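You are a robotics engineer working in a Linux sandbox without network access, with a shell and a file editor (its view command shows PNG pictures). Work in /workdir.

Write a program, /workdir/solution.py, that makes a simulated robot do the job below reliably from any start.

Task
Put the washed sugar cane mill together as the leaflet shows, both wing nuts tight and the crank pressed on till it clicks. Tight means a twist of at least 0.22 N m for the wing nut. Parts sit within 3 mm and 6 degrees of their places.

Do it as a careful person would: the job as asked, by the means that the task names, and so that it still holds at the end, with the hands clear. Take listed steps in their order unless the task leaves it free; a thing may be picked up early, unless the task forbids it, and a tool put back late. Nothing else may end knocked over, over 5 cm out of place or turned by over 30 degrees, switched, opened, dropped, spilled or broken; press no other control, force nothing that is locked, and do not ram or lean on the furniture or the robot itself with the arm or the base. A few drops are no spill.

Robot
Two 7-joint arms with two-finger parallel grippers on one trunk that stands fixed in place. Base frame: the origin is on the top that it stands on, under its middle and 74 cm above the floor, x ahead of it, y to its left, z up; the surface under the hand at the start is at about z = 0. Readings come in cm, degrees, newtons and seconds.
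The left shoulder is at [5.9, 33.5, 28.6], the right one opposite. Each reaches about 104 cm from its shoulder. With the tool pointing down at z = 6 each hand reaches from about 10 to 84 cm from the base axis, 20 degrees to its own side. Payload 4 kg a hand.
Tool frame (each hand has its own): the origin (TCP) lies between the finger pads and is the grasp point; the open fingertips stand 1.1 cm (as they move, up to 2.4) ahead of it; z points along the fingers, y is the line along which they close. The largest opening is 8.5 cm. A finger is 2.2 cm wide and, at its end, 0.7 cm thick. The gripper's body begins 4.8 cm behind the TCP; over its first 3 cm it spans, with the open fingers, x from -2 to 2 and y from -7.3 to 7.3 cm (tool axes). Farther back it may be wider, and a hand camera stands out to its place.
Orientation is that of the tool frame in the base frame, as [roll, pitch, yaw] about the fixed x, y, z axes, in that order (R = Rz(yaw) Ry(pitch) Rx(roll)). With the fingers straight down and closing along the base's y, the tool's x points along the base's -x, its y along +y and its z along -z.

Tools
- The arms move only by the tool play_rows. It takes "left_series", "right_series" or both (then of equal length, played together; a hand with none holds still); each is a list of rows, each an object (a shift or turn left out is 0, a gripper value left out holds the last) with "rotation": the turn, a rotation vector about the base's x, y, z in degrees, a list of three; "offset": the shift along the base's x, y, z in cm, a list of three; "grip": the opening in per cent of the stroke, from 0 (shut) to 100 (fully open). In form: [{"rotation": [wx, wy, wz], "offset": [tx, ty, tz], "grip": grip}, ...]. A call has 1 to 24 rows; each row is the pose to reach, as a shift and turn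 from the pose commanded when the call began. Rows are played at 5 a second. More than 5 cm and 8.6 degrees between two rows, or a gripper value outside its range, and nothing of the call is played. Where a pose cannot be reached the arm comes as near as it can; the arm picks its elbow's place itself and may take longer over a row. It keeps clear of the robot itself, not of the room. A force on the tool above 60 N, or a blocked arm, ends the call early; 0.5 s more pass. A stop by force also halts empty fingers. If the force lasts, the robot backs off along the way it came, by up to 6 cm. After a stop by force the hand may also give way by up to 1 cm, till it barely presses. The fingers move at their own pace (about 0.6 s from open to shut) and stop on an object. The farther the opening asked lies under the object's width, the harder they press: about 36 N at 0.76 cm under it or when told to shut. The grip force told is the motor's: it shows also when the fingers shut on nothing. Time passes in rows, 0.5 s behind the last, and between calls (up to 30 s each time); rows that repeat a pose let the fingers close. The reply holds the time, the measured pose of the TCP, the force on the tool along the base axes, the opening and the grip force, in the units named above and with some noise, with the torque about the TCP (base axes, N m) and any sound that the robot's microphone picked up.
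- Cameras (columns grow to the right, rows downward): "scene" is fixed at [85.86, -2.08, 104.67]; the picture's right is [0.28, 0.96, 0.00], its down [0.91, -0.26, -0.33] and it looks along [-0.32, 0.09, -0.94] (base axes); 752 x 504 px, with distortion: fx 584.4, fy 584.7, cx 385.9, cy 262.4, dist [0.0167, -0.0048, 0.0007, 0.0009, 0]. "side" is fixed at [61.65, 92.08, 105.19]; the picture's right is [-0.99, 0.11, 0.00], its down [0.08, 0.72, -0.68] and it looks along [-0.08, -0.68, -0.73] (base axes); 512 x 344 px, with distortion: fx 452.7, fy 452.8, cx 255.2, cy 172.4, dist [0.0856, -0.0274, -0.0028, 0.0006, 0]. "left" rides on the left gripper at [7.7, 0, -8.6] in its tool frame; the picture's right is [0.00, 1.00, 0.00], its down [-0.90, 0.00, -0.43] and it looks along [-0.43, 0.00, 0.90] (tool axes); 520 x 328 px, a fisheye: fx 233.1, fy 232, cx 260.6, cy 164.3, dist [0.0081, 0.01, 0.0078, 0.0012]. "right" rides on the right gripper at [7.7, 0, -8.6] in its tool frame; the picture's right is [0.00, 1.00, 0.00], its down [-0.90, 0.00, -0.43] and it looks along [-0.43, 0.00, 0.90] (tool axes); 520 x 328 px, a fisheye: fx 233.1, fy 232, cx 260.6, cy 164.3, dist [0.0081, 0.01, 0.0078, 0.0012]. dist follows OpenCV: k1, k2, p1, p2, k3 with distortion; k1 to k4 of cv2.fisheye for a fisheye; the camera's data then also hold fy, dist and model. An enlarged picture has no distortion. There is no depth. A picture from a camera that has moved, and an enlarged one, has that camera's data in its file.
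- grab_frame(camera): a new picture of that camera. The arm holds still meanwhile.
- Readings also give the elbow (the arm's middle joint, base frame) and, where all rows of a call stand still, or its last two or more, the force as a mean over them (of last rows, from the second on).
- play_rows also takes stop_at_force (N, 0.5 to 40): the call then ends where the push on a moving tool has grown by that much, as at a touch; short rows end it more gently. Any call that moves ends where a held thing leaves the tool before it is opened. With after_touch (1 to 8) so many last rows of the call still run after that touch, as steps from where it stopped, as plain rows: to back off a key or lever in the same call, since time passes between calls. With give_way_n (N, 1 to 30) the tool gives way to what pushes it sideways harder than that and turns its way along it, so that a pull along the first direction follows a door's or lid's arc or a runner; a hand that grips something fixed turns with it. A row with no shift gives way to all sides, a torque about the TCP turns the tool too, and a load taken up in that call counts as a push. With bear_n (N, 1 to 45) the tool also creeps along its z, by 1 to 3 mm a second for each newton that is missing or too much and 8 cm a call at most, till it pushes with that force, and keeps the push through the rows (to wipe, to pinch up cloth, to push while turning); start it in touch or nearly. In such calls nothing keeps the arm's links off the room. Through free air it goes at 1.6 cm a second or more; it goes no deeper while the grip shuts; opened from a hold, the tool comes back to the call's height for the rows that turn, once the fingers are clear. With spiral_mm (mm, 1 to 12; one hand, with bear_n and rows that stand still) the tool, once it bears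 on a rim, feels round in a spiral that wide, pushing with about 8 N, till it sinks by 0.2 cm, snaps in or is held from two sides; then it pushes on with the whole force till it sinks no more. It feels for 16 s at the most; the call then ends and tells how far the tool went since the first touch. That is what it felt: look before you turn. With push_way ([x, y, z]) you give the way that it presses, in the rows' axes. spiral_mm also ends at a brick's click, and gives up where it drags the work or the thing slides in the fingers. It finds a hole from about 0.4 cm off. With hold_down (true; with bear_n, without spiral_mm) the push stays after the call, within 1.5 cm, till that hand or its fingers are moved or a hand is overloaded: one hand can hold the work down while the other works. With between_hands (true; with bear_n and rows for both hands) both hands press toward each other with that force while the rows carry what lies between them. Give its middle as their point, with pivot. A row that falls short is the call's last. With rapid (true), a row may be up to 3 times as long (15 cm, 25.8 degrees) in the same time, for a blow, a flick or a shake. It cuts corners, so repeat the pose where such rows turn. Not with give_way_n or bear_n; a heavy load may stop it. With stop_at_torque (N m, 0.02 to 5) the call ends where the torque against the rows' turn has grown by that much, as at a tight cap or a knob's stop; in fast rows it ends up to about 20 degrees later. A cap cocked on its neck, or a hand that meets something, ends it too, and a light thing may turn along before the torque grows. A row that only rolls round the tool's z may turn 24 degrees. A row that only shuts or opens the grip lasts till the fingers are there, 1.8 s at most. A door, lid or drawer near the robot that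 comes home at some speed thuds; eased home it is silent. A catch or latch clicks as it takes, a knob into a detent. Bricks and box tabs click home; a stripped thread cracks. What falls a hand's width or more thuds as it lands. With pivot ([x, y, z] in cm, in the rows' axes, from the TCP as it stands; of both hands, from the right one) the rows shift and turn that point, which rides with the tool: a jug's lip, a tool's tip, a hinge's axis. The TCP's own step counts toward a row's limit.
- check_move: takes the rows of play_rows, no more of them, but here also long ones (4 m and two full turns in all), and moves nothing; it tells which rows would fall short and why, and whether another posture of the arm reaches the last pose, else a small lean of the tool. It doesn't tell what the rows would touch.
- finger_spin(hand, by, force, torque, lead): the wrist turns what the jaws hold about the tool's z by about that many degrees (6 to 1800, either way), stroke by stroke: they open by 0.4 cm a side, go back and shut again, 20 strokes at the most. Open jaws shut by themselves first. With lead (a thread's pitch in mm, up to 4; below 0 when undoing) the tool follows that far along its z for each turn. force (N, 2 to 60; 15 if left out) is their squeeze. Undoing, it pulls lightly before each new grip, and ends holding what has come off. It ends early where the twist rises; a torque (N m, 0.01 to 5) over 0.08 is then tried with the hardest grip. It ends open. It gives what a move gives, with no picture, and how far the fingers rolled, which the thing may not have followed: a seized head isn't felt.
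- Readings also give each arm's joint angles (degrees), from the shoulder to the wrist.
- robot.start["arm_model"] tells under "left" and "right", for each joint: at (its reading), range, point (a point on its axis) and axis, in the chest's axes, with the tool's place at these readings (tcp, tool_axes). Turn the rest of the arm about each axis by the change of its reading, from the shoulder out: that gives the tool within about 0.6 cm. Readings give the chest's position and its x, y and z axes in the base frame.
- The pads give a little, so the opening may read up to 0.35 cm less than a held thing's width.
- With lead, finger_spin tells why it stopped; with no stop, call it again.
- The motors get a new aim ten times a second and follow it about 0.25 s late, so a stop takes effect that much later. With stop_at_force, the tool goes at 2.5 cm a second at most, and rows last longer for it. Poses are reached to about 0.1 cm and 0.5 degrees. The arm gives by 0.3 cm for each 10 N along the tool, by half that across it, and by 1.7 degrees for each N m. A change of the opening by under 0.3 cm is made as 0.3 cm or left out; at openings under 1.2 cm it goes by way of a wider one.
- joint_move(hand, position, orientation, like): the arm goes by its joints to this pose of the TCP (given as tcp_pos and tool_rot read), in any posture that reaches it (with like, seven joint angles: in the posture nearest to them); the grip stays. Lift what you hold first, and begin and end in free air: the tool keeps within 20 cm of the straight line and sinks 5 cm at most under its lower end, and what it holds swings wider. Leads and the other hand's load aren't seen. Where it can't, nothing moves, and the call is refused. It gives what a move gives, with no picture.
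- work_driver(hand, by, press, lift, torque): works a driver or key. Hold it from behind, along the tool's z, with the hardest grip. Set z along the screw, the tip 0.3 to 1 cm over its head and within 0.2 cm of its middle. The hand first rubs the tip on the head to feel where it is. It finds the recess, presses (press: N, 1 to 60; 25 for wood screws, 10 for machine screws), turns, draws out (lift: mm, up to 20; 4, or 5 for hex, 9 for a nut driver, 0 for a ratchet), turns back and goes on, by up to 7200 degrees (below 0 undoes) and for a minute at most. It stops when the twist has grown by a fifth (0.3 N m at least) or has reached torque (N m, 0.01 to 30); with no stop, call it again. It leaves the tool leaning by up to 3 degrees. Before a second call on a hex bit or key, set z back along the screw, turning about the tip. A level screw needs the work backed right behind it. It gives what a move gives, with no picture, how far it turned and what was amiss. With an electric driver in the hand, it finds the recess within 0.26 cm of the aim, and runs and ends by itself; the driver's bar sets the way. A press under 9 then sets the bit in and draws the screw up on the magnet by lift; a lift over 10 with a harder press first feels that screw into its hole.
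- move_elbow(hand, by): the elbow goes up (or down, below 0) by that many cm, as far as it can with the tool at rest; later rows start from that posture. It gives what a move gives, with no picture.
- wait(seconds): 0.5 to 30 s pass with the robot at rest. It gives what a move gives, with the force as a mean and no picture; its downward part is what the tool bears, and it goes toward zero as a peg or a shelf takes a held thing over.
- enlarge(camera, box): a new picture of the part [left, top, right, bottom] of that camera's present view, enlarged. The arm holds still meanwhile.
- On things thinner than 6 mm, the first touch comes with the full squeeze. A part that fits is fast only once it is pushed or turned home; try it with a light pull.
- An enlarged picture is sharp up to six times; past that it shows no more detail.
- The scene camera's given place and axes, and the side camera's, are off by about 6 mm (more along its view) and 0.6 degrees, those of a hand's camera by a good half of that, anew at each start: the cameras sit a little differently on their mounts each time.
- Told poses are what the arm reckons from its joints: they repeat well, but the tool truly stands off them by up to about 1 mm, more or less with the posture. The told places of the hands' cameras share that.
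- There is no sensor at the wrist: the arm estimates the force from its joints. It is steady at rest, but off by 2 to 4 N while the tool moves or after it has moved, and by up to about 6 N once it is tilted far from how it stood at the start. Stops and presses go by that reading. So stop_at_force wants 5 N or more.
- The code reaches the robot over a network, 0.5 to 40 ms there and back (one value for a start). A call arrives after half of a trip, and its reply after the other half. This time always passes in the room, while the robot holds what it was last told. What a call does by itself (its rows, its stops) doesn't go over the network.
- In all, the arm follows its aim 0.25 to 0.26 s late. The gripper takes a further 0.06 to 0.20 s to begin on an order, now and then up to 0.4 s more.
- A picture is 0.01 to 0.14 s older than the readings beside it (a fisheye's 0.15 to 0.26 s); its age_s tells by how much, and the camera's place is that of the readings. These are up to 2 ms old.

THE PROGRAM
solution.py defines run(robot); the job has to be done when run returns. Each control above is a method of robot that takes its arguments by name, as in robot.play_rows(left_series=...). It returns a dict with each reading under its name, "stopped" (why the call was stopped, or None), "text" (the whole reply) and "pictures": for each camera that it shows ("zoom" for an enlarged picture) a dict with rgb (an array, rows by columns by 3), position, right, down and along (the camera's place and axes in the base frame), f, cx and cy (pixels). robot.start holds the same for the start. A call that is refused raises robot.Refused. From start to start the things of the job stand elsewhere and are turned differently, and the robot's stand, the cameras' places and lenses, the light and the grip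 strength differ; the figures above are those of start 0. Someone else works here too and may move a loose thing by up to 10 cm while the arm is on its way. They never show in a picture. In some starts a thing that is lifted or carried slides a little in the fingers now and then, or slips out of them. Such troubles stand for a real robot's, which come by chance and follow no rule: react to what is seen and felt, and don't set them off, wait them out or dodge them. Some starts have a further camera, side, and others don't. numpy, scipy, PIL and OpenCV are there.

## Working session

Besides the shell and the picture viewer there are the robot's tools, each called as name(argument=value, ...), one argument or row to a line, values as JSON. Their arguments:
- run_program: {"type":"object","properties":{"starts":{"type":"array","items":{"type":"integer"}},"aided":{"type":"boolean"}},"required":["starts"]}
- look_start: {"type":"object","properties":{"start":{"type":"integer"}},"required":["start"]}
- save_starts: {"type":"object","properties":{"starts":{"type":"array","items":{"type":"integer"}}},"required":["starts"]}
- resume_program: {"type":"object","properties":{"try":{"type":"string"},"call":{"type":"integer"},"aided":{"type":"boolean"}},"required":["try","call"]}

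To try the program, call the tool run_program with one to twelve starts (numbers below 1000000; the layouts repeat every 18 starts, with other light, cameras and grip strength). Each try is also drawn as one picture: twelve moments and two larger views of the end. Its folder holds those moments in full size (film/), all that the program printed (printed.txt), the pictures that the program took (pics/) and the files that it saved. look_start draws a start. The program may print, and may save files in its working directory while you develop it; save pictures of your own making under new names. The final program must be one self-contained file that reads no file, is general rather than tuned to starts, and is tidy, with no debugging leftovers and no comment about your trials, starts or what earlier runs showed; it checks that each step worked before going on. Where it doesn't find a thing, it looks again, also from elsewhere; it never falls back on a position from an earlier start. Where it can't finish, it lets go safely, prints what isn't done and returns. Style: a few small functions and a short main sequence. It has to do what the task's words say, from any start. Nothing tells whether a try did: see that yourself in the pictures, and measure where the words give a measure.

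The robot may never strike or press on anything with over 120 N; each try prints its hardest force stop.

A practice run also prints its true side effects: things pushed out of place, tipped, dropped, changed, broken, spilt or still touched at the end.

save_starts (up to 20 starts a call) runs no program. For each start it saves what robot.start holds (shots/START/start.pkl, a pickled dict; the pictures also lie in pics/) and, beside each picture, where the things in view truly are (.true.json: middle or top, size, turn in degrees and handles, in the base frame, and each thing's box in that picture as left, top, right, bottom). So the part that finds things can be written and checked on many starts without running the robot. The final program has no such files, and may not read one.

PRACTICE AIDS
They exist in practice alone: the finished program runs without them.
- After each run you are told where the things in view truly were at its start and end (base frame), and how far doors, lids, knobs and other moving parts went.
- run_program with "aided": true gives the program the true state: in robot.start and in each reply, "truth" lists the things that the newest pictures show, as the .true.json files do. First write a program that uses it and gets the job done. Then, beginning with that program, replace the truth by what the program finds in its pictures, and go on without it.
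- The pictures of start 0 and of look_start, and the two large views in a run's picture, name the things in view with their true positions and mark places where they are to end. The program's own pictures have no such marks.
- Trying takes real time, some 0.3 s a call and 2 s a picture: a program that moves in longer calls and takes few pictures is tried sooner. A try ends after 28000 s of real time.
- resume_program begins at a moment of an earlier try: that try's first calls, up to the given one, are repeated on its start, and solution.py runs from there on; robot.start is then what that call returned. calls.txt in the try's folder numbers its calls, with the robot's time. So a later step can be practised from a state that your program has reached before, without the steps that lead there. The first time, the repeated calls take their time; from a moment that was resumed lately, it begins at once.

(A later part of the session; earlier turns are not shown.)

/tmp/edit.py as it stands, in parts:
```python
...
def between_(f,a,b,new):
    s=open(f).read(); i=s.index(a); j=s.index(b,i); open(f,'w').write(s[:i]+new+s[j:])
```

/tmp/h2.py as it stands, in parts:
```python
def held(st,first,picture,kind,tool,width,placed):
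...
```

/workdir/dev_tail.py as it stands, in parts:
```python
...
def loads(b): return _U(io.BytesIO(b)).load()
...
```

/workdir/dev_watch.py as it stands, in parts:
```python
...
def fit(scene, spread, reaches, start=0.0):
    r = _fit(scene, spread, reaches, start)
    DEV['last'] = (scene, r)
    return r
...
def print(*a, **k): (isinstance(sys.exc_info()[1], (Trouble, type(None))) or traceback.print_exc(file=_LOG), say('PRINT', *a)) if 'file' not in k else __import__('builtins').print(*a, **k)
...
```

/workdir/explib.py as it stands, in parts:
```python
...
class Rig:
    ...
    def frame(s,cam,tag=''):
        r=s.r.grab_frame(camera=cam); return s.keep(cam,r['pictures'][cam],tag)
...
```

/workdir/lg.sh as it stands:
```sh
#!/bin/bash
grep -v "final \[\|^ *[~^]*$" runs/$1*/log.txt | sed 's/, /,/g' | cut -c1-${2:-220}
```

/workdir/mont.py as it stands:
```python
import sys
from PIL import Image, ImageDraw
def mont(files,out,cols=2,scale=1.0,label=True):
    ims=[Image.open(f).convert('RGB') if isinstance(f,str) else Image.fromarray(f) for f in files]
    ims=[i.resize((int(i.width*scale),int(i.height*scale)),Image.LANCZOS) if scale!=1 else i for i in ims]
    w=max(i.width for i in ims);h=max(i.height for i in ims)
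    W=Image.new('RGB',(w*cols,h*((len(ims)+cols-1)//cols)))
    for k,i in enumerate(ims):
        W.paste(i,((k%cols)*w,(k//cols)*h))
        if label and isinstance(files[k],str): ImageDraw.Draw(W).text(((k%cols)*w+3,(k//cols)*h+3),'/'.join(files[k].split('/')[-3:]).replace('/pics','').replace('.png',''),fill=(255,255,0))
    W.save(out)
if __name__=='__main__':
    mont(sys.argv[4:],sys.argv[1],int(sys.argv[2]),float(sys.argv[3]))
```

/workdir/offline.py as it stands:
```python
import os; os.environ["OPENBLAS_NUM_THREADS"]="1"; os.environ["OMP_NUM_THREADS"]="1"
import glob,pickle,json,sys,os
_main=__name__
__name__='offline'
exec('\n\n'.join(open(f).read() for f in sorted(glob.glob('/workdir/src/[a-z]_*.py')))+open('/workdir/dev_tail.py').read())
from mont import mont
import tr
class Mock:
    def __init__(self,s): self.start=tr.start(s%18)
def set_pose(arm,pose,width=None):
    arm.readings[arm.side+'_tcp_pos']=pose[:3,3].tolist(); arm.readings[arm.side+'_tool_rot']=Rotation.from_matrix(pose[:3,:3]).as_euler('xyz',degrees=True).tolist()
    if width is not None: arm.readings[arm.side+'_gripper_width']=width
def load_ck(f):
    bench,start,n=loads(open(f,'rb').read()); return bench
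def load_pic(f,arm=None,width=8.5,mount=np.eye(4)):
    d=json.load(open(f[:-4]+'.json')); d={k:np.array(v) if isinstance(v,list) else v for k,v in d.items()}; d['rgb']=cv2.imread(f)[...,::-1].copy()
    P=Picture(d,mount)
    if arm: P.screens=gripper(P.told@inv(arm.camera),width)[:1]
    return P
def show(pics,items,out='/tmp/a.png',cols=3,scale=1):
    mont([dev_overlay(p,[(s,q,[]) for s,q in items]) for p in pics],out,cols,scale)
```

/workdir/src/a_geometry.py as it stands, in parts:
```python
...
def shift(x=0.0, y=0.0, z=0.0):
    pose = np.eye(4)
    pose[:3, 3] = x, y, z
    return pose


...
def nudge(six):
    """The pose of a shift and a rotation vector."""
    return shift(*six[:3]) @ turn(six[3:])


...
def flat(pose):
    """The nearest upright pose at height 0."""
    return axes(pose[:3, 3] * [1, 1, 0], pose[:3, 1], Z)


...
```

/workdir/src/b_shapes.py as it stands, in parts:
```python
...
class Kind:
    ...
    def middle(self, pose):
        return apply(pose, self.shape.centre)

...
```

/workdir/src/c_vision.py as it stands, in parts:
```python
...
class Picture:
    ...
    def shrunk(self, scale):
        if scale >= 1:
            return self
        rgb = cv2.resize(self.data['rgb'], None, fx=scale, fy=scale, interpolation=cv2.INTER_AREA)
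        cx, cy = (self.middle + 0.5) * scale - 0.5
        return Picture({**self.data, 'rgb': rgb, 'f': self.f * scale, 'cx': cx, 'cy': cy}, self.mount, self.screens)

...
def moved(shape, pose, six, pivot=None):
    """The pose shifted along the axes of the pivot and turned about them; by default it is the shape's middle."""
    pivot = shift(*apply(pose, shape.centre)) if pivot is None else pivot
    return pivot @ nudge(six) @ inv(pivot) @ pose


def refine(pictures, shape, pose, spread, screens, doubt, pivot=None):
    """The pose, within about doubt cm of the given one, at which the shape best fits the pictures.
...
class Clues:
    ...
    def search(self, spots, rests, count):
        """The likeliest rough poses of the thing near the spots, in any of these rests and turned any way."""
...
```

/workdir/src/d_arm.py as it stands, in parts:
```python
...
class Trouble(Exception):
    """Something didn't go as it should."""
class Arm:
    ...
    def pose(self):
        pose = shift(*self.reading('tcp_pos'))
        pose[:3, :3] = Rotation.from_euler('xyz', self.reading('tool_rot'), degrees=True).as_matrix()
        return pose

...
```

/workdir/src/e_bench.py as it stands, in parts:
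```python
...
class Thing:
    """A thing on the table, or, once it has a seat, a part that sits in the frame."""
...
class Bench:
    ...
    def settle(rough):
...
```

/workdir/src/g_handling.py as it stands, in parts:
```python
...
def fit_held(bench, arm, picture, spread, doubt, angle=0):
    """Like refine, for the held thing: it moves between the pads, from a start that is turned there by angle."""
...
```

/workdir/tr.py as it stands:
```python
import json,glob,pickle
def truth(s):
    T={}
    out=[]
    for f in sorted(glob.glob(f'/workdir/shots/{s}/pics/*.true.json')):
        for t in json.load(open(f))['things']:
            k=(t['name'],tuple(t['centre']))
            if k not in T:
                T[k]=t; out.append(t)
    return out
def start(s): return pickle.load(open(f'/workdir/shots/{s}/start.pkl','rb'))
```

```bash
cd /workdir; cat > t_cal5.py <<'E'
exec(open('/workdir/offline.py').read())
import re,ast,collections
out={}
for k in (0,1): out.update(pickle.load(open(f'/tmp/cal{k}.pkl','rb')))
class A: pass
R=[]
for run in sorted({r for r,k in out})[int(sys.argv[1])::2]:
    if run<'runs/037': continue
    L=open(run+'/log.txt').read().split('\n')
    for k,l in enumerate(L):
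        m=re.search(r'held (.*) moved (\[.*?\]) (\[.*?\]) fig (\d+) toolerr',l)
        if m and 'shut to' in L[k-1] and m[1] in ('bearing block','wing nut','top plate','drive roller','lower roller'):
            try: pic,kind,pose,before,width,placed,t,*_=loads(open(run+'/h%03d.pkl'%int(m[4]),'rb').read())
            except Exception as e: continue
            key=[kk for kk in ((run,0),(run,1)) if kk in out and np.allclose(out[kk][1]['old'][0],pic.mount)]
            if not t or not key: continue
            V=out[key[0]][1]; row=[]
            for n in ('old','a','b'):
                pic.mount=V[n][0]
                arm,bench=A(),A(); arm.pose,arm.in_hand,arm.width,arm.bias=pose,before,width,np.eye(4); arm.held=Thing(kind,pose@before); bench.placed=lambda:placed
                seen,share=fit_held(bench,arm,pic,(0.15,0.15,0.2),0.3)
                sight=kind.middle(seen)-pic.pose[:3,3]
                bias=sight*(kind.middle(seen)-arm.held.middle)[2]/min(sight[2],-5)
                e=pose[:3,:3].T@(kind.middle(seen)-bias-t['centre'])
                free,fs=refine([pic],kind.shape,seen,[0.2,0.2,0.2,0.5,0.5,0.5],placed,0.3)
                y=(pose[:3,:3].T@(kind.middle(free)-arm.held.middle))[1]
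                row.append(np.r_[share,fs,y,e])
            R.append((key[0],m[1],np.array(row)))
pickle.dump(R,open(f'/tmp/r5_{sys.argv[1]}.pkl','wb'))
E
(python3 t_cal5.py 0 & python3 t_cal5.py 1; wait); cat > /tmp/t.py <<'E'
import pickle,numpy as np
R=pickle.load(open('/tmp/r5_0.pkl','rb'))+pickle.load(open('/tmp/r5_1.pkl','rb'))
o=np.array([r[2] for r in R]); print(o.shape)
for j,n in enumerate(('old','a','b')):
    print(n,'share',np.percentile(o[:,j,0],[0,2,10,50]).round(2),'free',np.percentile(o[:,j,1],[0,10,50]).round(2),'|y|',np.percentile(np.abs(o[:,j,2]),[50,90,98]).round(3),'ex',np.percentile(np.abs(o[:,j,3]),[50,90,98]).round(3),'ey',np.percentile(np.abs(o[:,j,4]),[50,90,98]).round(3))
for r in R:
    if '128' in r[0][0] and r[0][1]==0: print(r[1],r[2].round(2).tolist())
E
python3 /tmp/t.py
```

```text
(199, 3, 6)
old share [0.11 0.18 0.41 0.59] free [0.24 0.48 0.61] |y| [0.019 0.07  0.176] ex [0.056 0.151 0.439] ey [0.031 0.084 0.113]
a share [0.2  0.29 0.44 0.59] free [0.19 0.49 0.61] |y| [0.03  0.078 0.11 ] ex [0.063 0.162 0.278] ey [0.038 0.102 0.149]
b share [0.19 0.29 0.43 0.59] free [0.19 0.49 0.61] |y| [0.032 0.077 0.114] ex [0.065 0.17  0.35 ] ey [0.037 0.094 0.144]
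bearing block [[0.14, 0.26, -0.19, -0.51, 0.09, -0.02], [0.24, 0.23, 0.02, -0.53, 0.08, -0.02], [0.2, 0.27, 0.0, -0.49, 0.08, -0.02]]
bearing block [[0.33, 0.49, -0.17, 0.03, 0.05, -0.0], [0.51, 0.56, 0.04, 0.01, 0.06, 0.0], [0.56, 0.56, 0.01, -0.0, 0.06, 0.0]]
bearing block [[0.11, 0.24, -0.19, -0.53, 0.08, -0.0], [0.2, 0.19, 0.03, -0.51, 0.07, -0.0], [0.19, 0.19, 0.0, -0.5, 0.08, -0.0]]
bearing block [[0.29, 0.59, -0.18, 0.04, 0.14, 0.05], [0.54, 0.52, 0.02, 0.02, 0.16, 0.05], [0.55, 0.52, -0.01, 0.01, 0.13, 0.05]]
bearing block [[0.29, 0.6, -0.18, -0.04, 0.1, 0.04], [0.55, 0.52, 0.02, -0.06, 0.12, 0.04], [0.55, 0.52, -0.01, -0.07, 0.09, 0.04]]
bearing block [[0.3, 0.54, -0.16, 0.1, 0.07, -0.1], [0.52, 0.55, 0.05, 0.09, 0.11, -0.1], [0.52, 0.54, 0.01, 0.08, 0.08, -0.09]]
bearing block [[0.13, 0.26, -0.18, -0.48, 0.01, 0.01], [0.22, 0.41, 0.08, -0.36, 0.03, 0.01], [0.23, 0.42, 0.04, -0.36, 0.01, 0.01]]
bearing block [[0.23, 0.54, -0.17, -0.15, 0.05, 0.02], [0.42, 0.48, 0.03, -0.16, 0.08, 0.02], [0.44, 0.51, 0.01, -0.17, 0.06, 0.02]]
bearing block [[0.17, 0.41, -0.15, -0.19, 0.02, -0.03], [0.39, 0.4, 0.04, -0.18, 0.06, -0.03], [0.41, 0.41, 0.01, -0.19, 0.03, -0.03]]
bearing block [[0.18, 0.3, -0.22, -0.44, 0.11, -0.01], [0.4, 0.51, 0.01, -0.11, 0.11, -0.01], [0.42, 0.53, -0.02, -0.11, 0.09, -0.01]]
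```

```bash
cd /workdir; ./lg.sh 051_start121 240 | grep -n -a -E "stopped \[|tight|PRINT|seen_in \['wing|CHECKP" | tail -40; cat runs/05[01]*/log.txt runs/04[6-9]*/log.txt | grep -a -E "\] (stopped|tight)" | sed -E 's/^\[([0-9]+) .*\] (stopped|tight \w+) .* T \[(.*)\] w (\S+) roll (\S+).*/\1 \2 T \3 w \4 roll \5/' | head -70
```

```text
40:[78 304s] CHECKPOINT survey
58:[112 365s] CHECKPOINT pan
74:[145 404s] CHECKPOINT sieve
90:[183 466s] CHECKPOINT roller
107:[219 507s] CHECKPOINT block
126:[256 571s] CHECKPOINT block
145:[296 636s] CHECKPOINT roller
160:[328 675s] CHECKPOINT plate
198:[421 864s]    seen_in ['wing nut'] moved [-0.02,-0.01,-0.16,0.2,0.7,0.6] share 0.81 fig 99 err [-0.06,0.06,-0.14] yaw -39.9/140.0 tilt 0.7/0 (call 421)
199:[421 864s] CHECKPOINT nut
205:[513 1026s] stopped [5.09,1.85,13.8,-0.3,-0.3,-175.1] F [1.7,-1.3,-0.1] T [0.31,0.05,-0.28] w 0.4 roll 24.0 elbow 5.2 784.3
206:[515 1029s] tight True [5.09,1.85,13.8,-0.3,-0.2,-179.9] F [0.2,-0.9,-0.7] T [-0.08,0.08,0.2] w 0.45 roll 29.0 elbow 5.5 786.5
208:[519 1032s]    seen_in ['wing nut'] moved [0.02,-0.01,-0.09,-0.6,-0.8,0.3] share 0.78 fig 103 err [-0.02,0.06,-0.08] yaw -70.1/110.0 tilt 1.0/0 (call 519)
209:[519 1032s] CHECKPOINT tight
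244:[601 1126s]    seen_in ['wing nut'] moved [-0.06,0.06,-0.21,-0.2,-0.3,-0.7] share 0.8 fig 121 err [-0.06,0.15,-0.2] yaw -51.1/-50.0 tilt 0.3/0 (call 601)
245:[601 1126s] CHECKPOINT nut
251:[693 1277s] stopped [-5.32,5.67,13.93,-0.1,-0.2,-177.7] F [-0.2,-1.8,0.0] T [0.12,-0.19,-0.19] w 0.4 roll 19.0 elbow 1.1 1097.0
252:[698 1282s] tight False [-5.32,5.68,13.92,0.1,-0.0,168.5] F [-1.5,0.4,-1.6] T [0.07,-0.28,0.17] w 0.45 roll 32.0 elbow 2.0 1102.6
254:[699 1284s] stopped [-5.31,5.7,13.92,0.1,0.1,156.5] F [-1.2,0.3,0.3] T [0.27,-0.15,0.48] w 0.45 roll 44.0 elbow 2.8 1104.5
255:[704 1290s] tight False [-5.28,5.71,13.93,0.0,-0.2,142.0] F [-0.6,-0.5,1.1] T [0.0,0.0,0.53] w 0.72 roll 59.0 elbow 3.8 1110.0
258:[711 1296s] stopped [-5.21,5.63,13.87,-0.0,-0.1,-59.2] F [-0.9,-0.8,0.2] T [0.38,-0.15,0.5] w 1.07 roll -100.0 elbow 4.5 1119.6
259:[716 1301s] tight False [-5.18,5.6,13.87,0.1,-0.2,-73.9] F [-1.5,-0.6,0.4] T [0.48,-0.26,0.79] w 1.48 roll -85.0 elbow 3.5 1125.3
261:[717 1303s] stopped [-5.22,5.62,13.87,-0.1,-0.2,-87.9] F [-1.3,0.4,0.8] T [0.23,-0.05,0.75] w 1.65 roll -71.0 elbow 2.7 1126.5
262:[722 1308s] tight False [-5.18,5.55,13.85,-0.0,-0.3,-102.2] F [-1.4,0.1,0.4] T [-0.02,-0.02,1.11] w 2.0 roll -57.0 elbow 1.7 1132.0
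264:[723 1309s] stopped [-5.23,5.56,13.85,-0.3,-0.2,-113.4] F [-1.7,0.1,0.8] T [0.09,-0.13,0.67] w 1.85 roll -46.0 elbow 1.0 1133.2
265:[725 1311s] tight True [-5.2,5.48,13.85,-0.2,-0.1,-118.4] F [-1.2,-0.2,0.6] T [0.26,-0.5,1.26] w 2.05 roll -41.0 elbow 0.6 1135.4
267:[729 1314s]    seen_in ['wing nut'] moved [-0.05,-0.01,-0.18,0.9,0.6,2.1] share 0.32 fig 125 err [-0.05,0.08,-0.16] yaw -6.7/-152.0 tilt 1.1/0 (call 729)
268:[729 1314s] PRINT NOT SITTING wing nut
269:[729 1314s] PRINT tighten: the wing nut is stuck before it is down
270:[729 1314s] PRINT tighten: no hand can turn the wing nut
271:[729 1314s] PRINT tighten: no hand can turn the wing nut
272:[729 1314s] PRINT tighten: no hand can turn the wing nut
273:[729 1314s] PRINT tighten: no hand can turn the wing nut
274:[729 1314s] PRINT tighten: no hand can turn the wing nut
275:[729 1314s] PRINT tighten: no hand can turn the wing nut
276:[729 1314s] PRINT tighten: no hand can turn the wing nut
277:[729 1314s] PRINT tighten: no hand can turn the wing nut
278:[729 1314s] PRINT tighten: no hand can turn the wing nut
279:[729 1314s] PRINT Stopped,as tighten has failed 10 times. Not done: tighten (wing nut),fit_part (crank)
280:[731 1317s] CHECKPOINT end
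[292 633s]     play_rows the left tool went since the first touch: [-0.07, 0.06, -3.8] stopped in row 3 (left hand): it sank and bears again, or is held from two sides; the commanded pose is now the measured one
513 stopped T 0.31, 0.05, -0.28 w 0.4 roll 24.0
515 tight True T -0.08, 0.08, 0.2 w 0.45 roll 29.0
693 stopped T 0.12, -0.19, -0.19 w 0.4 roll 19.0
698 tight False T 0.07, -0.28, 0.17 w 0.45 roll 32.0
699 stopped T 0.27, -0.15, 0.48 w 0.45 roll 44.0
704 tight False T 0.0, 0.0, 0.53 w 0.72 roll 59.0
711 stopped T 0.38, -0.15, 0.5 w 1.07 roll -100.0
716 tight False T 0.48, -0.26, 0.79 w 1.48 roll -85.0
717 stopped T 0.23, -0.05, 0.75 w 1.65 roll -71.0
722 tight False T -0.02, -0.02, 1.11 w 2.0 roll -57.0
723 stopped T 0.09, -0.13, 0.67 w 1.85 roll -46.0
725 tight True T 0.26, -0.5, 1.26 w 2.05 roll -41.0
533 stopped T -0.03, -0.15, -0.11 w 0.4 roll 36.0
534 tight True T -0.14, -0.29, 0.51 w 0.44 roll 38.0
662 stopped T -0.12, -0.37, -0.07 w 0.4 roll 32.0
663 tight True T -0.19, -0.36, 0.48 w 0.44 roll 33.0
[355 842s]     play_rows the left tool went since the first touch: [-0.19, 0.04, -3.94] stopped in row 3 (left hand): it sank and bears again, or is held from two sides; the commanded pose is now the measured one
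570 stopped T -0.59, 0.2, -0.13 w 0.4 roll 38.0
571 tight True T -0.06, 0.38, 0.41 w 0.44 roll 40.0
740 stopped T -0.39, 0.34, -0.11 w 0.4 roll 39.0
741 tight True T -0.5, 0.13, 0.46 w 0.44 roll 41.0
484 stopped T 0.19, 0.18, -0.07 w 0.4 roll 33.0
485 tight True T 0.21, -0.44, 0.47 w 0.44 roll 35.0
613 stopped T -0.28, -0.13, 0.13 w 0.4 roll -55.0
618 tight False T -0.18, -0.28, 0.08 w 0.4 roll -40.0
667 stopped T -0.43, -0.3, 0.04 w 0.4 roll 16.0
672 tight True T 0.26, -0.17, 0.6 w 0.44 roll 30.0
[717 1244s]     play_rows the left tool went since the first touch: [0.39, -1.44, -0.22] stopped in row 3 (left hand): it sank and bears again, or is held from two sides; the commanded pose is now the measured one
[250 634s]     play_rows the right tool went since the first touch: [-0.03, -0.11, -2.31] stopped in row 3 (right hand): it sank and bears again, or is held from two sides; the commanded pose is now the measured one
552 stopped T 0.29, 0.17, -0.52 w 0.39 roll 43.0
553 tight True T -0.21, 0.34, 0.25 w 0.45 roll 44.0
761 stopped T -0.18, -0.04, -0.12 w 0.39 roll 29.0
762 tight True T -0.45, 0.25, 0.5 w 0.45 roll 31.0
519 stopped T 0.38, 0.1, -0.07 w 0.41 roll 32.0
520 tight True T 0.5, -0.16, 0.44 w 0.43 roll 34.0
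696 stopped T 0.04, 0.02, -0.03 w 0.41 roll 22.0
698 tight True T 0.08, -0.02, 0.45 w 0.43 roll 26.0
453 stopped T 0.42, 0.15, -0.07 w 0.41 roll 33.0
454 tight True T 0.3, 0.19, 0.45 w 0.44 roll 35.0
647 stopped T 0.28, 0.27, -0.22 w 0.41 roll 34.0
648 tight True T 0.15, 0.19, 0.24 w 0.44 roll 36.0
[695 1164s]     play_rows the left tool went since the first touch: [-0.46, -1.4, -0.16] stopped in row 3 (left hand): it sank and bears again, or is held from two sides; the commanded pose is now the measured one
[151 460s]     play_rows the right tool went since the first touch: [-0.25, 0.23, -1.4] stopped in row 3 (right hand): it sank and bears again, or is held from two sides; the commanded pose is now the measured one
[257 623s]     play_rows the right tool went since the first touch: [-0.31, -0.09, -0.86] stopped in row 3 (right hand): it sank and bears again, or is held from two sides; the commanded pose is now the measured one
[330 759s]     play_rows the right tool went since the first touch: [-0.1, -0.15, -0.72] stopped in row 3 (right hand): it sank and bears again, or is held from two sides; the commanded pose is now the measured one
[378 853s]     play_rows the right tool went since the first touch: [-0.01, -0.04, -0.32] stopped in row 3 (right hand): it sank and bears again, or is held from two sides; the commanded pose is now the measured one
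487 stopped T -0.45, 0.12, -0.18 w 0.4 roll 35.0
488 tight True T -0.08, 0.07, 0.45 w 0.43 roll 36.0
642 stopped T 0.15, 0.02, -0.09 w 0.4 roll 31.0
643 tight True T 0.23, -0.34, 0.51 w 0.4 roll 33.0
531 stopped T 0.16, 0.13, 0.14 w 0.4 roll 27.0
536 tight False T 0.23, 0.23, 0.5 w 0.44 roll 41.0
537 stopped T 0.24, -0.07, 0.37 w 0.44 roll 47.0
540 tight True T 0.31, -0.13, 0.86 w 0.57 roll 55.0
665 stopped T 0.29, 0.15, -0.06 w 0.4 roll -15.0
670 tight False T 0.4, 0.12, -0.02 w 0.4 roll -0.0
719 stopped T 0.25, 0.09, -0.05 w 0.4 roll 16.0
722 tight True T 0.13, -0.06, 0.52 w 0.44 roll 24.0
[768 1275s]     play_rows the left tool went since the first touch: [0.15, -1.5, -0.33] stopped in row 3 (left hand): it sank and bears again, or is held from two sides; the commanded pose is now the measured one
513 stopped T 0.06, 0.08, -0.1 w 0.39 roll 29.0
515 tight True T 0.09, 0.17, 0.39 w 0.44 roll 34.0
669 stopped T 0.13, 0.07, -0.18 w 0.39 roll 31.0
670 tight True T 0.19, 0.08, 0.32 w 0.44 roll 34.0
[716 1264s]     play_rows the left tool went since the first touch: [0.2, -1.49, -0.09] stopped in row 3 (left hand): it sank and bears again, or is held from two sides; the commanded pose is now the measured one
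493 stopped T -0.41, 0.17, -0.16 w 0.41 roll 35.0
494 tight True T -0.44, 0.15, 0.31 w 0.43 roll 37.0
645 stopped T 0.17, 0.04, -0.08 w 0.41 roll 22.0
646 tight True T 0.16, 0.03, 0.42 w 0.43 roll 24.0
[430 544s]     play_rows the left tool went since the first touch: [0.56, 0.22, -1.4] stopped in row 3 (left hand): it sank and bears again, or is held from two sides; the commanded pose is now the measured one
```

```bash
cd /workdir; cat src/f_plans.py; cat dev_tail.py
```

```text
# ---------------------------------------------------------------- ways to hold and to carry the parts

STAND_OFF = 4.5
Carry = collections.namedtuple('Carry', 'cost grip start end onward', defaults=[None])


class Grip:
    """The tool's pose in a part's own axes, the part's width there, and whether it can be fitted so.

    The open fingers are wider than the part by spare; told to shut so far, they may miss its width by play.
    The fingertips aim deeper by press, so as to graze the table.
    """

    def __init__(self, pose, width, final=False, cost=0, spare=1.2, play=0.35, press=0.0, shut=0.0):
        self.pose, self.width, self.final, self.cost, self.play = pose, width, final, cost, play
        self.opening, self.press, self.shut = min(8.4, width + spare), press, shut

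    def fits(self, width):
        """Whether fingers that have shut to this width hold the part."""
        return width > self.shut + EMPTY and abs(width + 0.1 - self.width) < self.play


def grips(point, closing, approach, width, bite, leans=(0,), final=False, cost=0, **more):
    """Grips whose fingertips reach by bite past a point. They lean about the line of closing, best by the first lean."""
    return [Grip(axes(point, side * closing, apply(turn(closing * lean), approach)) @ shift(z=bite - fingertip(width)),
                 width, final, cost + abs(lean - leans[0]), **more) for lean in leans for side in SIDES]


LEANS = (0, 12, -12, 25, -25)
GRIPS = {
    PAN: grips((0, -7.45, 2.2), Y, -Z, 0.3, 1.15, (0,), True) + grips((0, -7.45, 2.2), Y, -Z, 0.3, 0.9, LEANS, True, 10)
    + grips((0, 7.45, 2.2), Y, -Z, 0.3, 1.2, LEANS) + grips((0, -7.45, 2.2), Y, -Z, 0.3, 1.2, LEANS)
    + grips((4.05, 0, 2.2), X, -Z, 0.3, 1.2, LEANS) + grips((-4.05, 0, 2.2), X, -Z, 0.3, 1.2, LEANS),
    SIEVE: grips((0, 0, 4.2), Y, -Z, 0.3, 1.4, LEANS, True) + grips((0, 0, 1.9), X, -Y, 7.4, 0.13, press=0.3, shut=6.9),
    LOWER: grips((0, 0, 0), Y, -Z, 3.9, 0.9, LEANS, True),
    DRIVE: grips((0.3, 0, 0), Y, -Z, 3.95, 0.9, LEANS, True),
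    BLOCK: grips((0, 0, 1.6), X, -Z, 1.8, 1.0, (0,), True) + grips((0, 0, 1.6), X, -Z, 1.8, 1.5, LEANS)
    + grips((0, 0, 0), Y, -X, 2.38, 0.0, (-45, -30, -60)) + grips((0, 0, 0), X, -Y, 1.8, 0.0, (45, 30, 60)),
    PLATE: grips((0, 0, 0.4), Y, -Z, 5.6, 0.8, LEANS, True) + grips((5.2, 0, -0.95), X, Z, 1.6, 0.1, (30, 45))
    + grips((4.8, 2.8, 0.4), Z, -Y, 0.8, 1.7, (0,)) + grips((-4.8, 2.8, 0.4), Z, -Y, 0.8, 1.7, (0,)),
    NUT: grips((0, 0, 2.2), Y, -Z, 0.35, 0.8, (0,), True) + grips((0, 0, 1.1), Z, -Y, 2.15, 0.65, LEANS, play=0.7),
    CRANK: grips((1.61, 0, -2.8), X, -Y, 0.82, 0.5, (0, -15), True, spare=0.6)
    + grips((1.61, 0, -2.8), X, Y, 0.82, 0.65, (0, 15), True)
    + grips((4.8, 0, -7.5), Z, Y, 2.6, 0.5, (45, 30, 60, 0, -30)) + grips((4.8, 0, -7.5), Z, -Y, 2.6, 0.5, (-45, -30, -60, 0, 30)),
}
# A lying nut is held by its wing tips and tipped about the rim of its hub, to a slant from which it settles upright.
WING_TIPS = grips((0, -0.76, 1.5), X, -Y, 3.55, 0, press=0.15, shut=3.15)
TIPPING = [shift(y=-0.76) @ turn(X * -angle) @ shift(y=0.76) for angle in range(0, 61, 6)]


def pinches(thing):
    """Rough grips, good only for moving the thing to a better place. Those are best that catch its widest points well."""
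    pose, found = thing.kind.level(thing.pose), []
    along = axes(thing.middle, pose[:3, np.abs(pose[2, :3]).argmin()], -Z)
    for yaw, lean, lift in itertools.product(range(0, 360, 15), (0, 15, -15, 30, -30), (0.05, 0.45, 0.9)):
        tool = along @ turn(Z * yaw) @ turn(Y * lean)
        tool = shift(z=thing.corners[:, 2].min() + lift + 1.1 * abs(tool[2, 0]) - tool[2, 3]) @ tool
        points = apply(inv(tool) @ thing.pose, thing.shape.skin)
        caught, near = (points[(np.abs(points[:, 0]) < 1.1 + more) & (points[:, 2] < more), 1] for more in (-0.2, 0.3))
        if len(caught) and 0.2 < np.ptp(near) < 7.5:
            width = np.ptp(near)
            tool = tool @ shift(0, (near.min() + near.max()) / 2, -fingertip(width))
            cost = 30 * width + 100 * (width - np.ptp(caught) + lift) + abs(lean)
            found.append(Grip(inv(pose) @ tool, width, False, cost, 1.5, 2.0))
    return found


def awkwardness(bench, arm, thing, pose, grip, least_room=0.1):
    """What it costs the arm to hold the thing at this pose with this grip; inf if it can't."""
    tool = pose @ grip.pose
    back, lean = tool @ shift(z=-STAND_OFF), tilt_of(tool[:3, 2], -Z)
    if lean > 91 or min(arm.slack(tool), arm.slack(back), arm.slack(shift(z=5) @ tool)) < 3:
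        return np.inf
    if any(np.all(np.array(gap(tool @ turn(Z * flip), miss)) < (0.5, 8)) for miss in bench.misses for flip in (0, 180)):
        return np.inf
    boards = bench.all_of(*BOARDS)
    floors, others = [(board.shape, board.pose) for board in boards], bench.placed(thing, *boards)
    hands = [gripper(tool, grip.width), gripper(tool, grip.opening), gripper(back, grip.opening)]
    if any(min(lowest(*piece) for piece in hand) < -0.2 or clearance(hand, floors, 0.0) < -0.2 for hand in hands[:2]):
        return np.inf
    room = min(clearance(hand + arm.body(tool, 0)[:2], others + bench.fixtures[:1], 1.5) for hand in hands)
    posture = arm.posture(tool)
    strain = max(0, 25 - arm.slack(tool)) + 0.05 * abs(posture[5]) + 0.1 * abs(posture[3])
    return np.inf if room < least_room else grip.cost + 0.5 * lean + strain + 15 / room


def ways(bench, arm, thing, among, *poses):
    """For each of these grips that is possible at one of the poses, its least cost and the pose that gives it."""
    variants = [variant for pose in poses for variant in thing.kind.variants(pose)]
    costs = {grip: min(((awkwardness(bench, arm, thing, variant, grip), variant) for variant in variants),
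                       key=lambda pair: pair[0]) for grip in among}
    return {grip: pair for grip, pair in costs.items() if pair[0] < np.inf}


def cheapest(carries):
    return min([Carry(np.inf, None, None, None), *carries], key=lambda carry: carry.cost)


def best_carry(first, second, more=0.0):
    """The cheapest carry with a grip that two sets of ways share; more is added to its cost."""
    return cheapest(Carry(first[grip][0] + second[grip][0] + more, grip, first[grip][1], second[grip][1])
                    for grip in first if grip in second)


def tipping(start, end):
    """The poses of a lying nut that is turned on the spot and then tipped to its end pose."""
    turned = end @ inv(TIPPING[-1])
    return between(start, turned, 1, 8)[:-1] + [turned @ step for step in TIPPING]


def tippings(bench, arm, thing, pose, yaws=(0,), least_room=0.8):
    """The carries with which the arm can stand up a nut that lies at this pose on a level place, far from the edge."""
    if thing.kind is not NUT or abs(pose[2, 2]) > 0.1 or bench.from_edge(pose[:3, 3]) < 9:
        return
    lying = axes(pose[:3, 3], Z, pose[:3, 2])
    if np.ptp([bench.level(point) for point in around(apply(lying, [-Z, 2 * Z]), 0.8 + least_room)]) > 0:
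        return
    for grip, yaw in itertools.product(WING_TIPS, yaws):
        end = lying @ turn(Y * yaw) @ TIPPING[-1]
        way = tipping(lying, end)[::-1]
        if (end @ grip.pose)[2, 0] > 0 and all(arm.slack(step @ grip.pose) > 3 for step in way):
            cost = max(awkwardness(bench, arm, thing, step, grip, least_room) for step in (*way[::4], lying))
            yield Carry(cost + 0.1 * abs(yaw), grip, lying, end)


def free_spots(bench, thing, giver, taker, size=1):
    """Places on the table or on a board that one arm reaches and where the other works easily, the best first.

    They are bare as far around as the thing reaches, times size.
    """
    heights = np.full((400, 400), -1.0, np.float32)
    solids = [np.c_[bench.table, np.zeros(len(bench.table))]]
    solids += [apply(pose, solid) for shape, pose in bench.placed(thing) + bench.fixtures for solid in shape.solids]
    for solid in sorted(solids, key=lambda corners: corners[:, 2].max()):
        cv2.fillConvexPoly(heights, cv2.convexHull((solid[:, 1::-1] * 2 + 200).round().astype(np.int32)), solid[:, 2].max())
    room = sum(cv2.distanceTransform(np.uint8(np.abs(heights - level) < 0.1), cv2.DIST_L2, 5) for level in (0, BOARD_TOP)) / 2
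    places = np.dstack([*(np.indices(heights.shape) - 200) / 2, heights])
    reach = {hand: np.linalg.norm((places - hand.shoulder)[..., :2], axis=2) for hand in bench.arms}
    inside = cv2.distanceTransform(np.uint8(heights >= 0), cv2.DIST_L2, 5) / 2
    merits = (6 * np.minimum(room - thing.shape.radius, 6) + 2 * np.minimum(inside, 22) - np.abs(reach[taker] - 48)
              - np.maximum(reach[giver] - 64, 0) - (1 if thing.kind is NUT else 0.3) * np.linalg.norm(places - thing.middle, axis=2))
    merits[(room < size * thing.shape.radius + 1) | (places[..., 0] < 15) | (np.minimum(*reach.values()) < 27)
           | (reach[taker] > 70) | (reach[giver] > 80)] = -np.inf
    spots = []
    while len(spots) < (12 if thing.kind is NUT else 4) and merits.max() > -np.inf:
        spots.append(places.reshape(-1, 3)[merits.argmax()])
        merits[np.linalg.norm(places - spots[-1], axis=2) < 8] = -np.inf
    return spots


def handovers(bench, giver, thing, holds, fits):
    """The carries of a flat part that is held the wrong way to where the other hand can take it the right way.

    A sieve can't be stood on the table, so it has to go on from there to one of that hand's fits.
    """
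    taker, wrong = bench.other(giver), [grip for grip in holds if not grip.final and thing.kind in (SIEVE, PLATE)]
    spots = [spot for spot in table_spots(bench, 10, (48, 0), 20) if wrong and bench.from_edge(spot) > 10
             and clearance([(thing.shape, shift(*spot))], [(FRAME.shape, bench.frame.pose)]) == 3]
    for spot, yaw, slant in itertools.product(spots, range(0, 360, 30), (75, 50)):
        pose = shift(*spot + 22 * Z) @ turn(Z * yaw) @ turn(X * slant)
        first = best_carry(holds, ways(bench, giver, thing, wrong, pose))
        takes = ways(bench, taker, thing, [grip for grip in GRIPS[thing.kind] if grip.final and first.grip], pose)
        onward = best_carry(takes, fits if thing.kind is SIEVE else takes)
        if onward.grip and all(clearance(giver.body(first.end @ first.grip.pose, first.grip.opening),
                                         taker.body(onward.start @ onward.grip.pose @ shift(z=-back), onward.grip.opening), 6)
                               >= 0.8 + back / 5 for back in range(0, 21, 5)):
            yield first._replace(cost=first.cost + onward.cost + gap(pose, thing.pose)[0], onward=onward)


def plan(bench, thing, goals, fitters):
    """(arm, carry, whether it is the last) for the first of the fewest carries that get the thing to a goal,
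    by a fitter, or that get a lying nut upright."""
    kind = thing.kind
    arms = bench.nearest_first(thing.middle)
    takes = {arm: ways(bench, arm, thing, GRIPS[kind], thing.pose) for arm in arms}
    fits = {arm: ways(bench, arm, thing, [grip for grip in GRIPS[kind] if grip.final and arm in fitters], *goals)
            for arm in arms}

    def last_carry(arm, pose, holds, *freedom):
        return cheapest([best_carry(holds, fits[arm]), *tippings(bench, arm, thing, pose, *freedom)])

    @functools.lru_cache(None)
    def stopovers(fitter, spot):
        """The thing's poses at a spot, and what it costs to get on from each in one carry, in two and at all."""
        poses = [shift(*spot) @ turn(Z * yaw) @ rest for rest in kind.stands for yaw in range(0, 360, 30)]
        stops = [ways(bench, fitter, thing, GRIPS[kind], pose) for pose in poses]
        one = [last_carry(fitter, pose, stop).cost for pose, stop in zip(poses, stops)]
        two = [min(best_carry(stop, other, more).cost for other, more in zip(stops, one)) for stop in stops]
        return poses, one, two, [0] * len(poses)

    for arm in arms:
        carry = cheapest([last_carry(arm, thing.pose, takes[arm], range(-160, 161, 20), 0.3),
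                          *handovers(bench, arm, thing, takes[arm], fits[bench.other(arm)])])
        if carry.grip:
            return arm, carry, True
    for (further, rough), arm, fitter in itertools.product(((1, False), (2, False), (2, True), (3, False)), arms,
                                                           [arm for arm in arms if fits[arm]]):
        if rough:
            more = ways(bench, arm, thing, pinches(thing), thing.pose)
            takes[arm].update(sorted(more.items(), key=lambda item: item[1][0])[:16])
        spots = [stopovers(fitter, tuple(spot)) for spot in free_spots(bench, thing, arm, fitter) if takes[arm]]
        carry = cheapest(best_carry(takes[arm], ways(bench, arm, thing, takes[arm], pose), more + 8 * rank)
                         for rank, stops in enumerate(spots) for pose, more in zip(stops[0], stops[further]) if more < np.inf)
        if carry.grip:
            return arm, carry, False
    bench.misses.clear()
    raise Trouble(f'no hand has a grip for the {kind.name}')


# ================================================================ DEV HARNESS
import pickle, time, sys, io, os, base64, traceback, zlib
DEV = dict(n=0, fig=0, t0=time.time(), truth={})
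_G = globals()
import types
sys.modules['sol'] = _m = types.ModuleType('sol')
for _n in ('Bench', 'Arm', 'Thing', 'Grip'):
    if _n in _G: _G[_n].__module__ = 'sol'; setattr(_m, _n, _G[_n])
_LOG = open('log.txt', 'w') if __name__ != 'offline' else sys.stdout
class _P(pickle.Pickler):
    def persistent_id(self, o):
        if isinstance(o, Kind): return ('kind', [k for k, v in _G.items() if v is o][0])
        if isinstance(o, Shape):
            for k, v in _G.items():
                if v is o: return ('shape', k)
                if isinstance(v, Kind) and v.shape is o: return ('kshape', k)
            return ('fingers', round(float(o.solids[1][:, 1].min() * 2), 1))
        if isinstance(o, Proxy): return ('robot', '')
        if isinstance(o, Picture): return ('pic', (o.data, o.mount, o.screens))
class _U(pickle.Unpickler):
    def persistent_load(self, p):
        t, k = p
        if t in ('kind', 'shape'): return _G[k]
        if t == 'kshape': return _G[k].shape
        if t == 'fingers': return fingers_shape(k)
        if t == 'pic': return Picture(*k)
        return DEV.get('robot')
    def find_class(self, m, n):
        return _G[n] if n in ('Bench', 'Arm', 'Thing', 'Grip') else super().find_class(m, n)
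def dumps(o):
    b = io.BytesIO(); _P(b).dump(o); return b.getvalue()
def loads(b): return _U(io.BytesIO(b)).load()
def say(*a): print(f"[{DEV['n']} {time.time()-DEV['t0']:.0f}s]", *a, file=_LOG, flush=True)
def six(p): return np.r_[p[:3, 3].round(2), rotvec_of(p).round(1)].tolist()
class Proxy:
    def __init__(self, robot):
        self.r, self.start, self.Refused = robot, robot.start, robot.Refused
        self.note(robot.start)
    def note(self, r):
        for t in r.get('truth') or []: DEV['truth'].setdefault(t['name'], {})[tuple(t['centre'])] = (DEV['n'], t)
    def __getattr__(self, name):
        def f(**k):
            try: r = getattr(self.r, name)(**k)
            except self.Refused as e:
                say('REFUSED', name, e); raise
            DEV['n'] += 1; self.note(r)
            extra = [l for l in r['text'].split('\n') if l and not l.startswith(('left_', 'right_', 'left joints', 'right joints', 'time_s', 'chest', 'truth', 'hardest press', 'stops so far'))] if name not in ('enlarge', 'grab_frame') else []
            if r['stopped'] or extra: say('   ', name, ' '.join(extra).replace('the force on the tool changed by as much as was asked; the commanded pose now lies on the row\'s line, as far along as the tool got', 'FORCE')[:600])
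            return r
        return f
def dev_overlay(pic, items):
    im = np.ascontiguousarray(pic.data['rgb'].copy())
    for shape, pose, screens in items:
        for p in pic.edges(shape, pose, screens)[1]:
            u, v = p.round().astype(int); im[v, u] = (255, 0, 0)
    return im
def dev_save(tag, ims):
    DEV['fig'] += 1
    cv2.imwrite(f"d{DEV['n']:04d}_{DEV['fig']:03d}_{tag}.jpg", np.hstack(ims)[..., ::-1], [cv2.IMWRITE_JPEG_QUALITY, 92])
def dev_truth(thing):
    names = [n for n in DEV['truth'] if thing.kind.name.split()[-1] in n and thing.kind.name.split()[0] in n]
    c = [v for n in names for v in DEV['truth'][n].values()]
    if not c: return ''
    n, t = min(c, key=lambda v: np.linalg.norm(thing.middle - v[1]['centre']))
    return f"err {(thing.middle - t['centre']).round(2).tolist()} yaw {np.degrees(np.arctan2(thing.pose[1,0],thing.pose[0,0])):.1f}/{t['yaw']} tilt {tilt_of(thing.pose[:3,2],Z):.1f}/{t['tilt']} (call {n})"
def checkpoint(bench, tag):
    open(f"ck_{DEV['n']:04d}_{tag}.pkl", 'wb').write(dumps((bench, {k: v for k, v in bench.robot.start.items()}, DEV['n'])))
    say('CHECKPOINT', tag)
def restore(robot, blob):
    DEV['robot'] = robot
    now = robot.start
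    bench, start, DEV['n'] = loads(zlib.decompress(base64.b64decode(blob)))
    robot.start = start
    bench.left.readings.update({k: v for k, v in now.items() if k.startswith(('left_', 'right_'))})
    return bench
def watch(name, after=None, before=None):
    if name not in _G: return
    f = _G[name]
    def g(*a, **k):
        if before: before(*a, **k)
        r = f(*a, **k)
        if after: after(r, *a, **k)
        return r
    g.__name__ = name
    _G[name] = g
```

```bash
cd /workdir; cat > /tmp/e1.py <<'E'
exec(open('/tmp/edit.py').read())
between_('/workdir/src/e_bench.py','    def settle(rough):','    arm.mount = mount','''    def settle(rough, *play):
        """Play is how far the arm's told pose may be off in each picture."""
        def scene(n):
            errors, pose = np.r_[n, np.zeros(24)][12:36].reshape(4, 6), moved(frame.shape, rough, n[:6])
            return [(p, p.told @ nudge(n[6:12] + error), frame.shape, pose, []) for p, error in zip(small, errors)]

        numbers, spread = 0.0, [2, 2, 0.01, 0.01, 0.01, 2, 0.4, 0.4, 0.6, 0.4, 0.4, 0.4, *play * 4]
        for scale in (0.05, 0.1, 0.2, 0.4, 1.0):
            small = [picture.shrunk(scale) for picture in pictures]
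            numbers, shares = fit(scene, spread, (5, 4, 3, 2), numbers)
        return min(shares), moved(frame.shape, rough, numbers[:6]), nudge(numbers[6:12])

    share, pose, mount = max((settle(shift(*1.5 * way) @ flat(frame.pose)) for way in (0 * X, X, -X, Y, -Y)),
                             key=lambda result: result[0])
    if share < 0.62:
        share, pose, mount = settle(pose, 0.08, 0.08, 0.08, 0.16, 0.16, 0.16)
    if share < 0.5:
        raise Trouble('the frame is not where it seemed to be')
''')
E
cat /tmp/edit.py; python3 /tmp/e1.py; sed -n '/^def calibrate/,/^def find_frame/p' src/e_bench.py
```

```text
def sub(f,a,b):
    s=open(f).read(); assert s.count(a)==1,(f,a,s.count(a)); open(f,'w').write(s.replace(a,b))
def between_(f,a,b,new):
    s=open(f).read(); i=s.index(a); j=s.index(b,i); open(f,'w').write(s[:i]+new+s[j:])
def calibrate(bench, arm):
    """Looks at the frame from several sides to learn how the hand's camera truly sits, and where the frame is."""
    frame, pictures = bench.frame, []
    for roll, leans in ((-110, (25, 5, -10)), (-50, (-25, -10, 5, 25)), (50, (-25, -10, 5, 25)), (110, (25, 5, -10))):
        pose = viewpoint(bench, arm, frame.middle, 27, leans, roll)
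        if pose is None:
            raise Trouble(f'the {arm.side} hand cannot look at the frame')
        go(bench, arm, pose)
        pictures.append(arm.look(frame.corners))

    def settle(rough, *play):
        """Play is how far the arm's told pose may be off in each picture."""
        def scene(n):
            errors, pose = np.r_[n, np.zeros(24)][12:36].reshape(4, 6), moved(frame.shape, rough, n[:6])
            return [(p, p.told @ nudge(n[6:12] + error), frame.shape, pose, []) for p, error in zip(small, errors)]

        numbers, spread = 0.0, [2, 2, 0.01, 0.01, 0.01, 2, 0.4, 0.4, 0.6, 0.4, 0.4, 0.4, *play * 4]
        for scale in (0.05, 0.1, 0.2, 0.4, 1.0):
            small = [picture.shrunk(scale) for picture in pictures]
            numbers, shares = fit(scene, spread, (5, 4, 3, 2), numbers)
        return min(shares), moved(frame.shape, rough, numbers[:6]), nudge(numbers[6:12])

    share, pose, mount = max((settle(shift(*1.5 * way) @ flat(frame.pose)) for way in (0 * X, X, -X, Y, -Y)),
                             key=lambda result: result[0])
    if share < 0.62:
        share, pose, mount = settle(pose, 0.08, 0.08, 0.08, 0.16, 0.16, 0.16)
    if share < 0.5:
        raise Trouble('the frame is not where it seemed to be')
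    arm.mount = mount
    bench.set_frame(pose)


def find_frame(bench):
```

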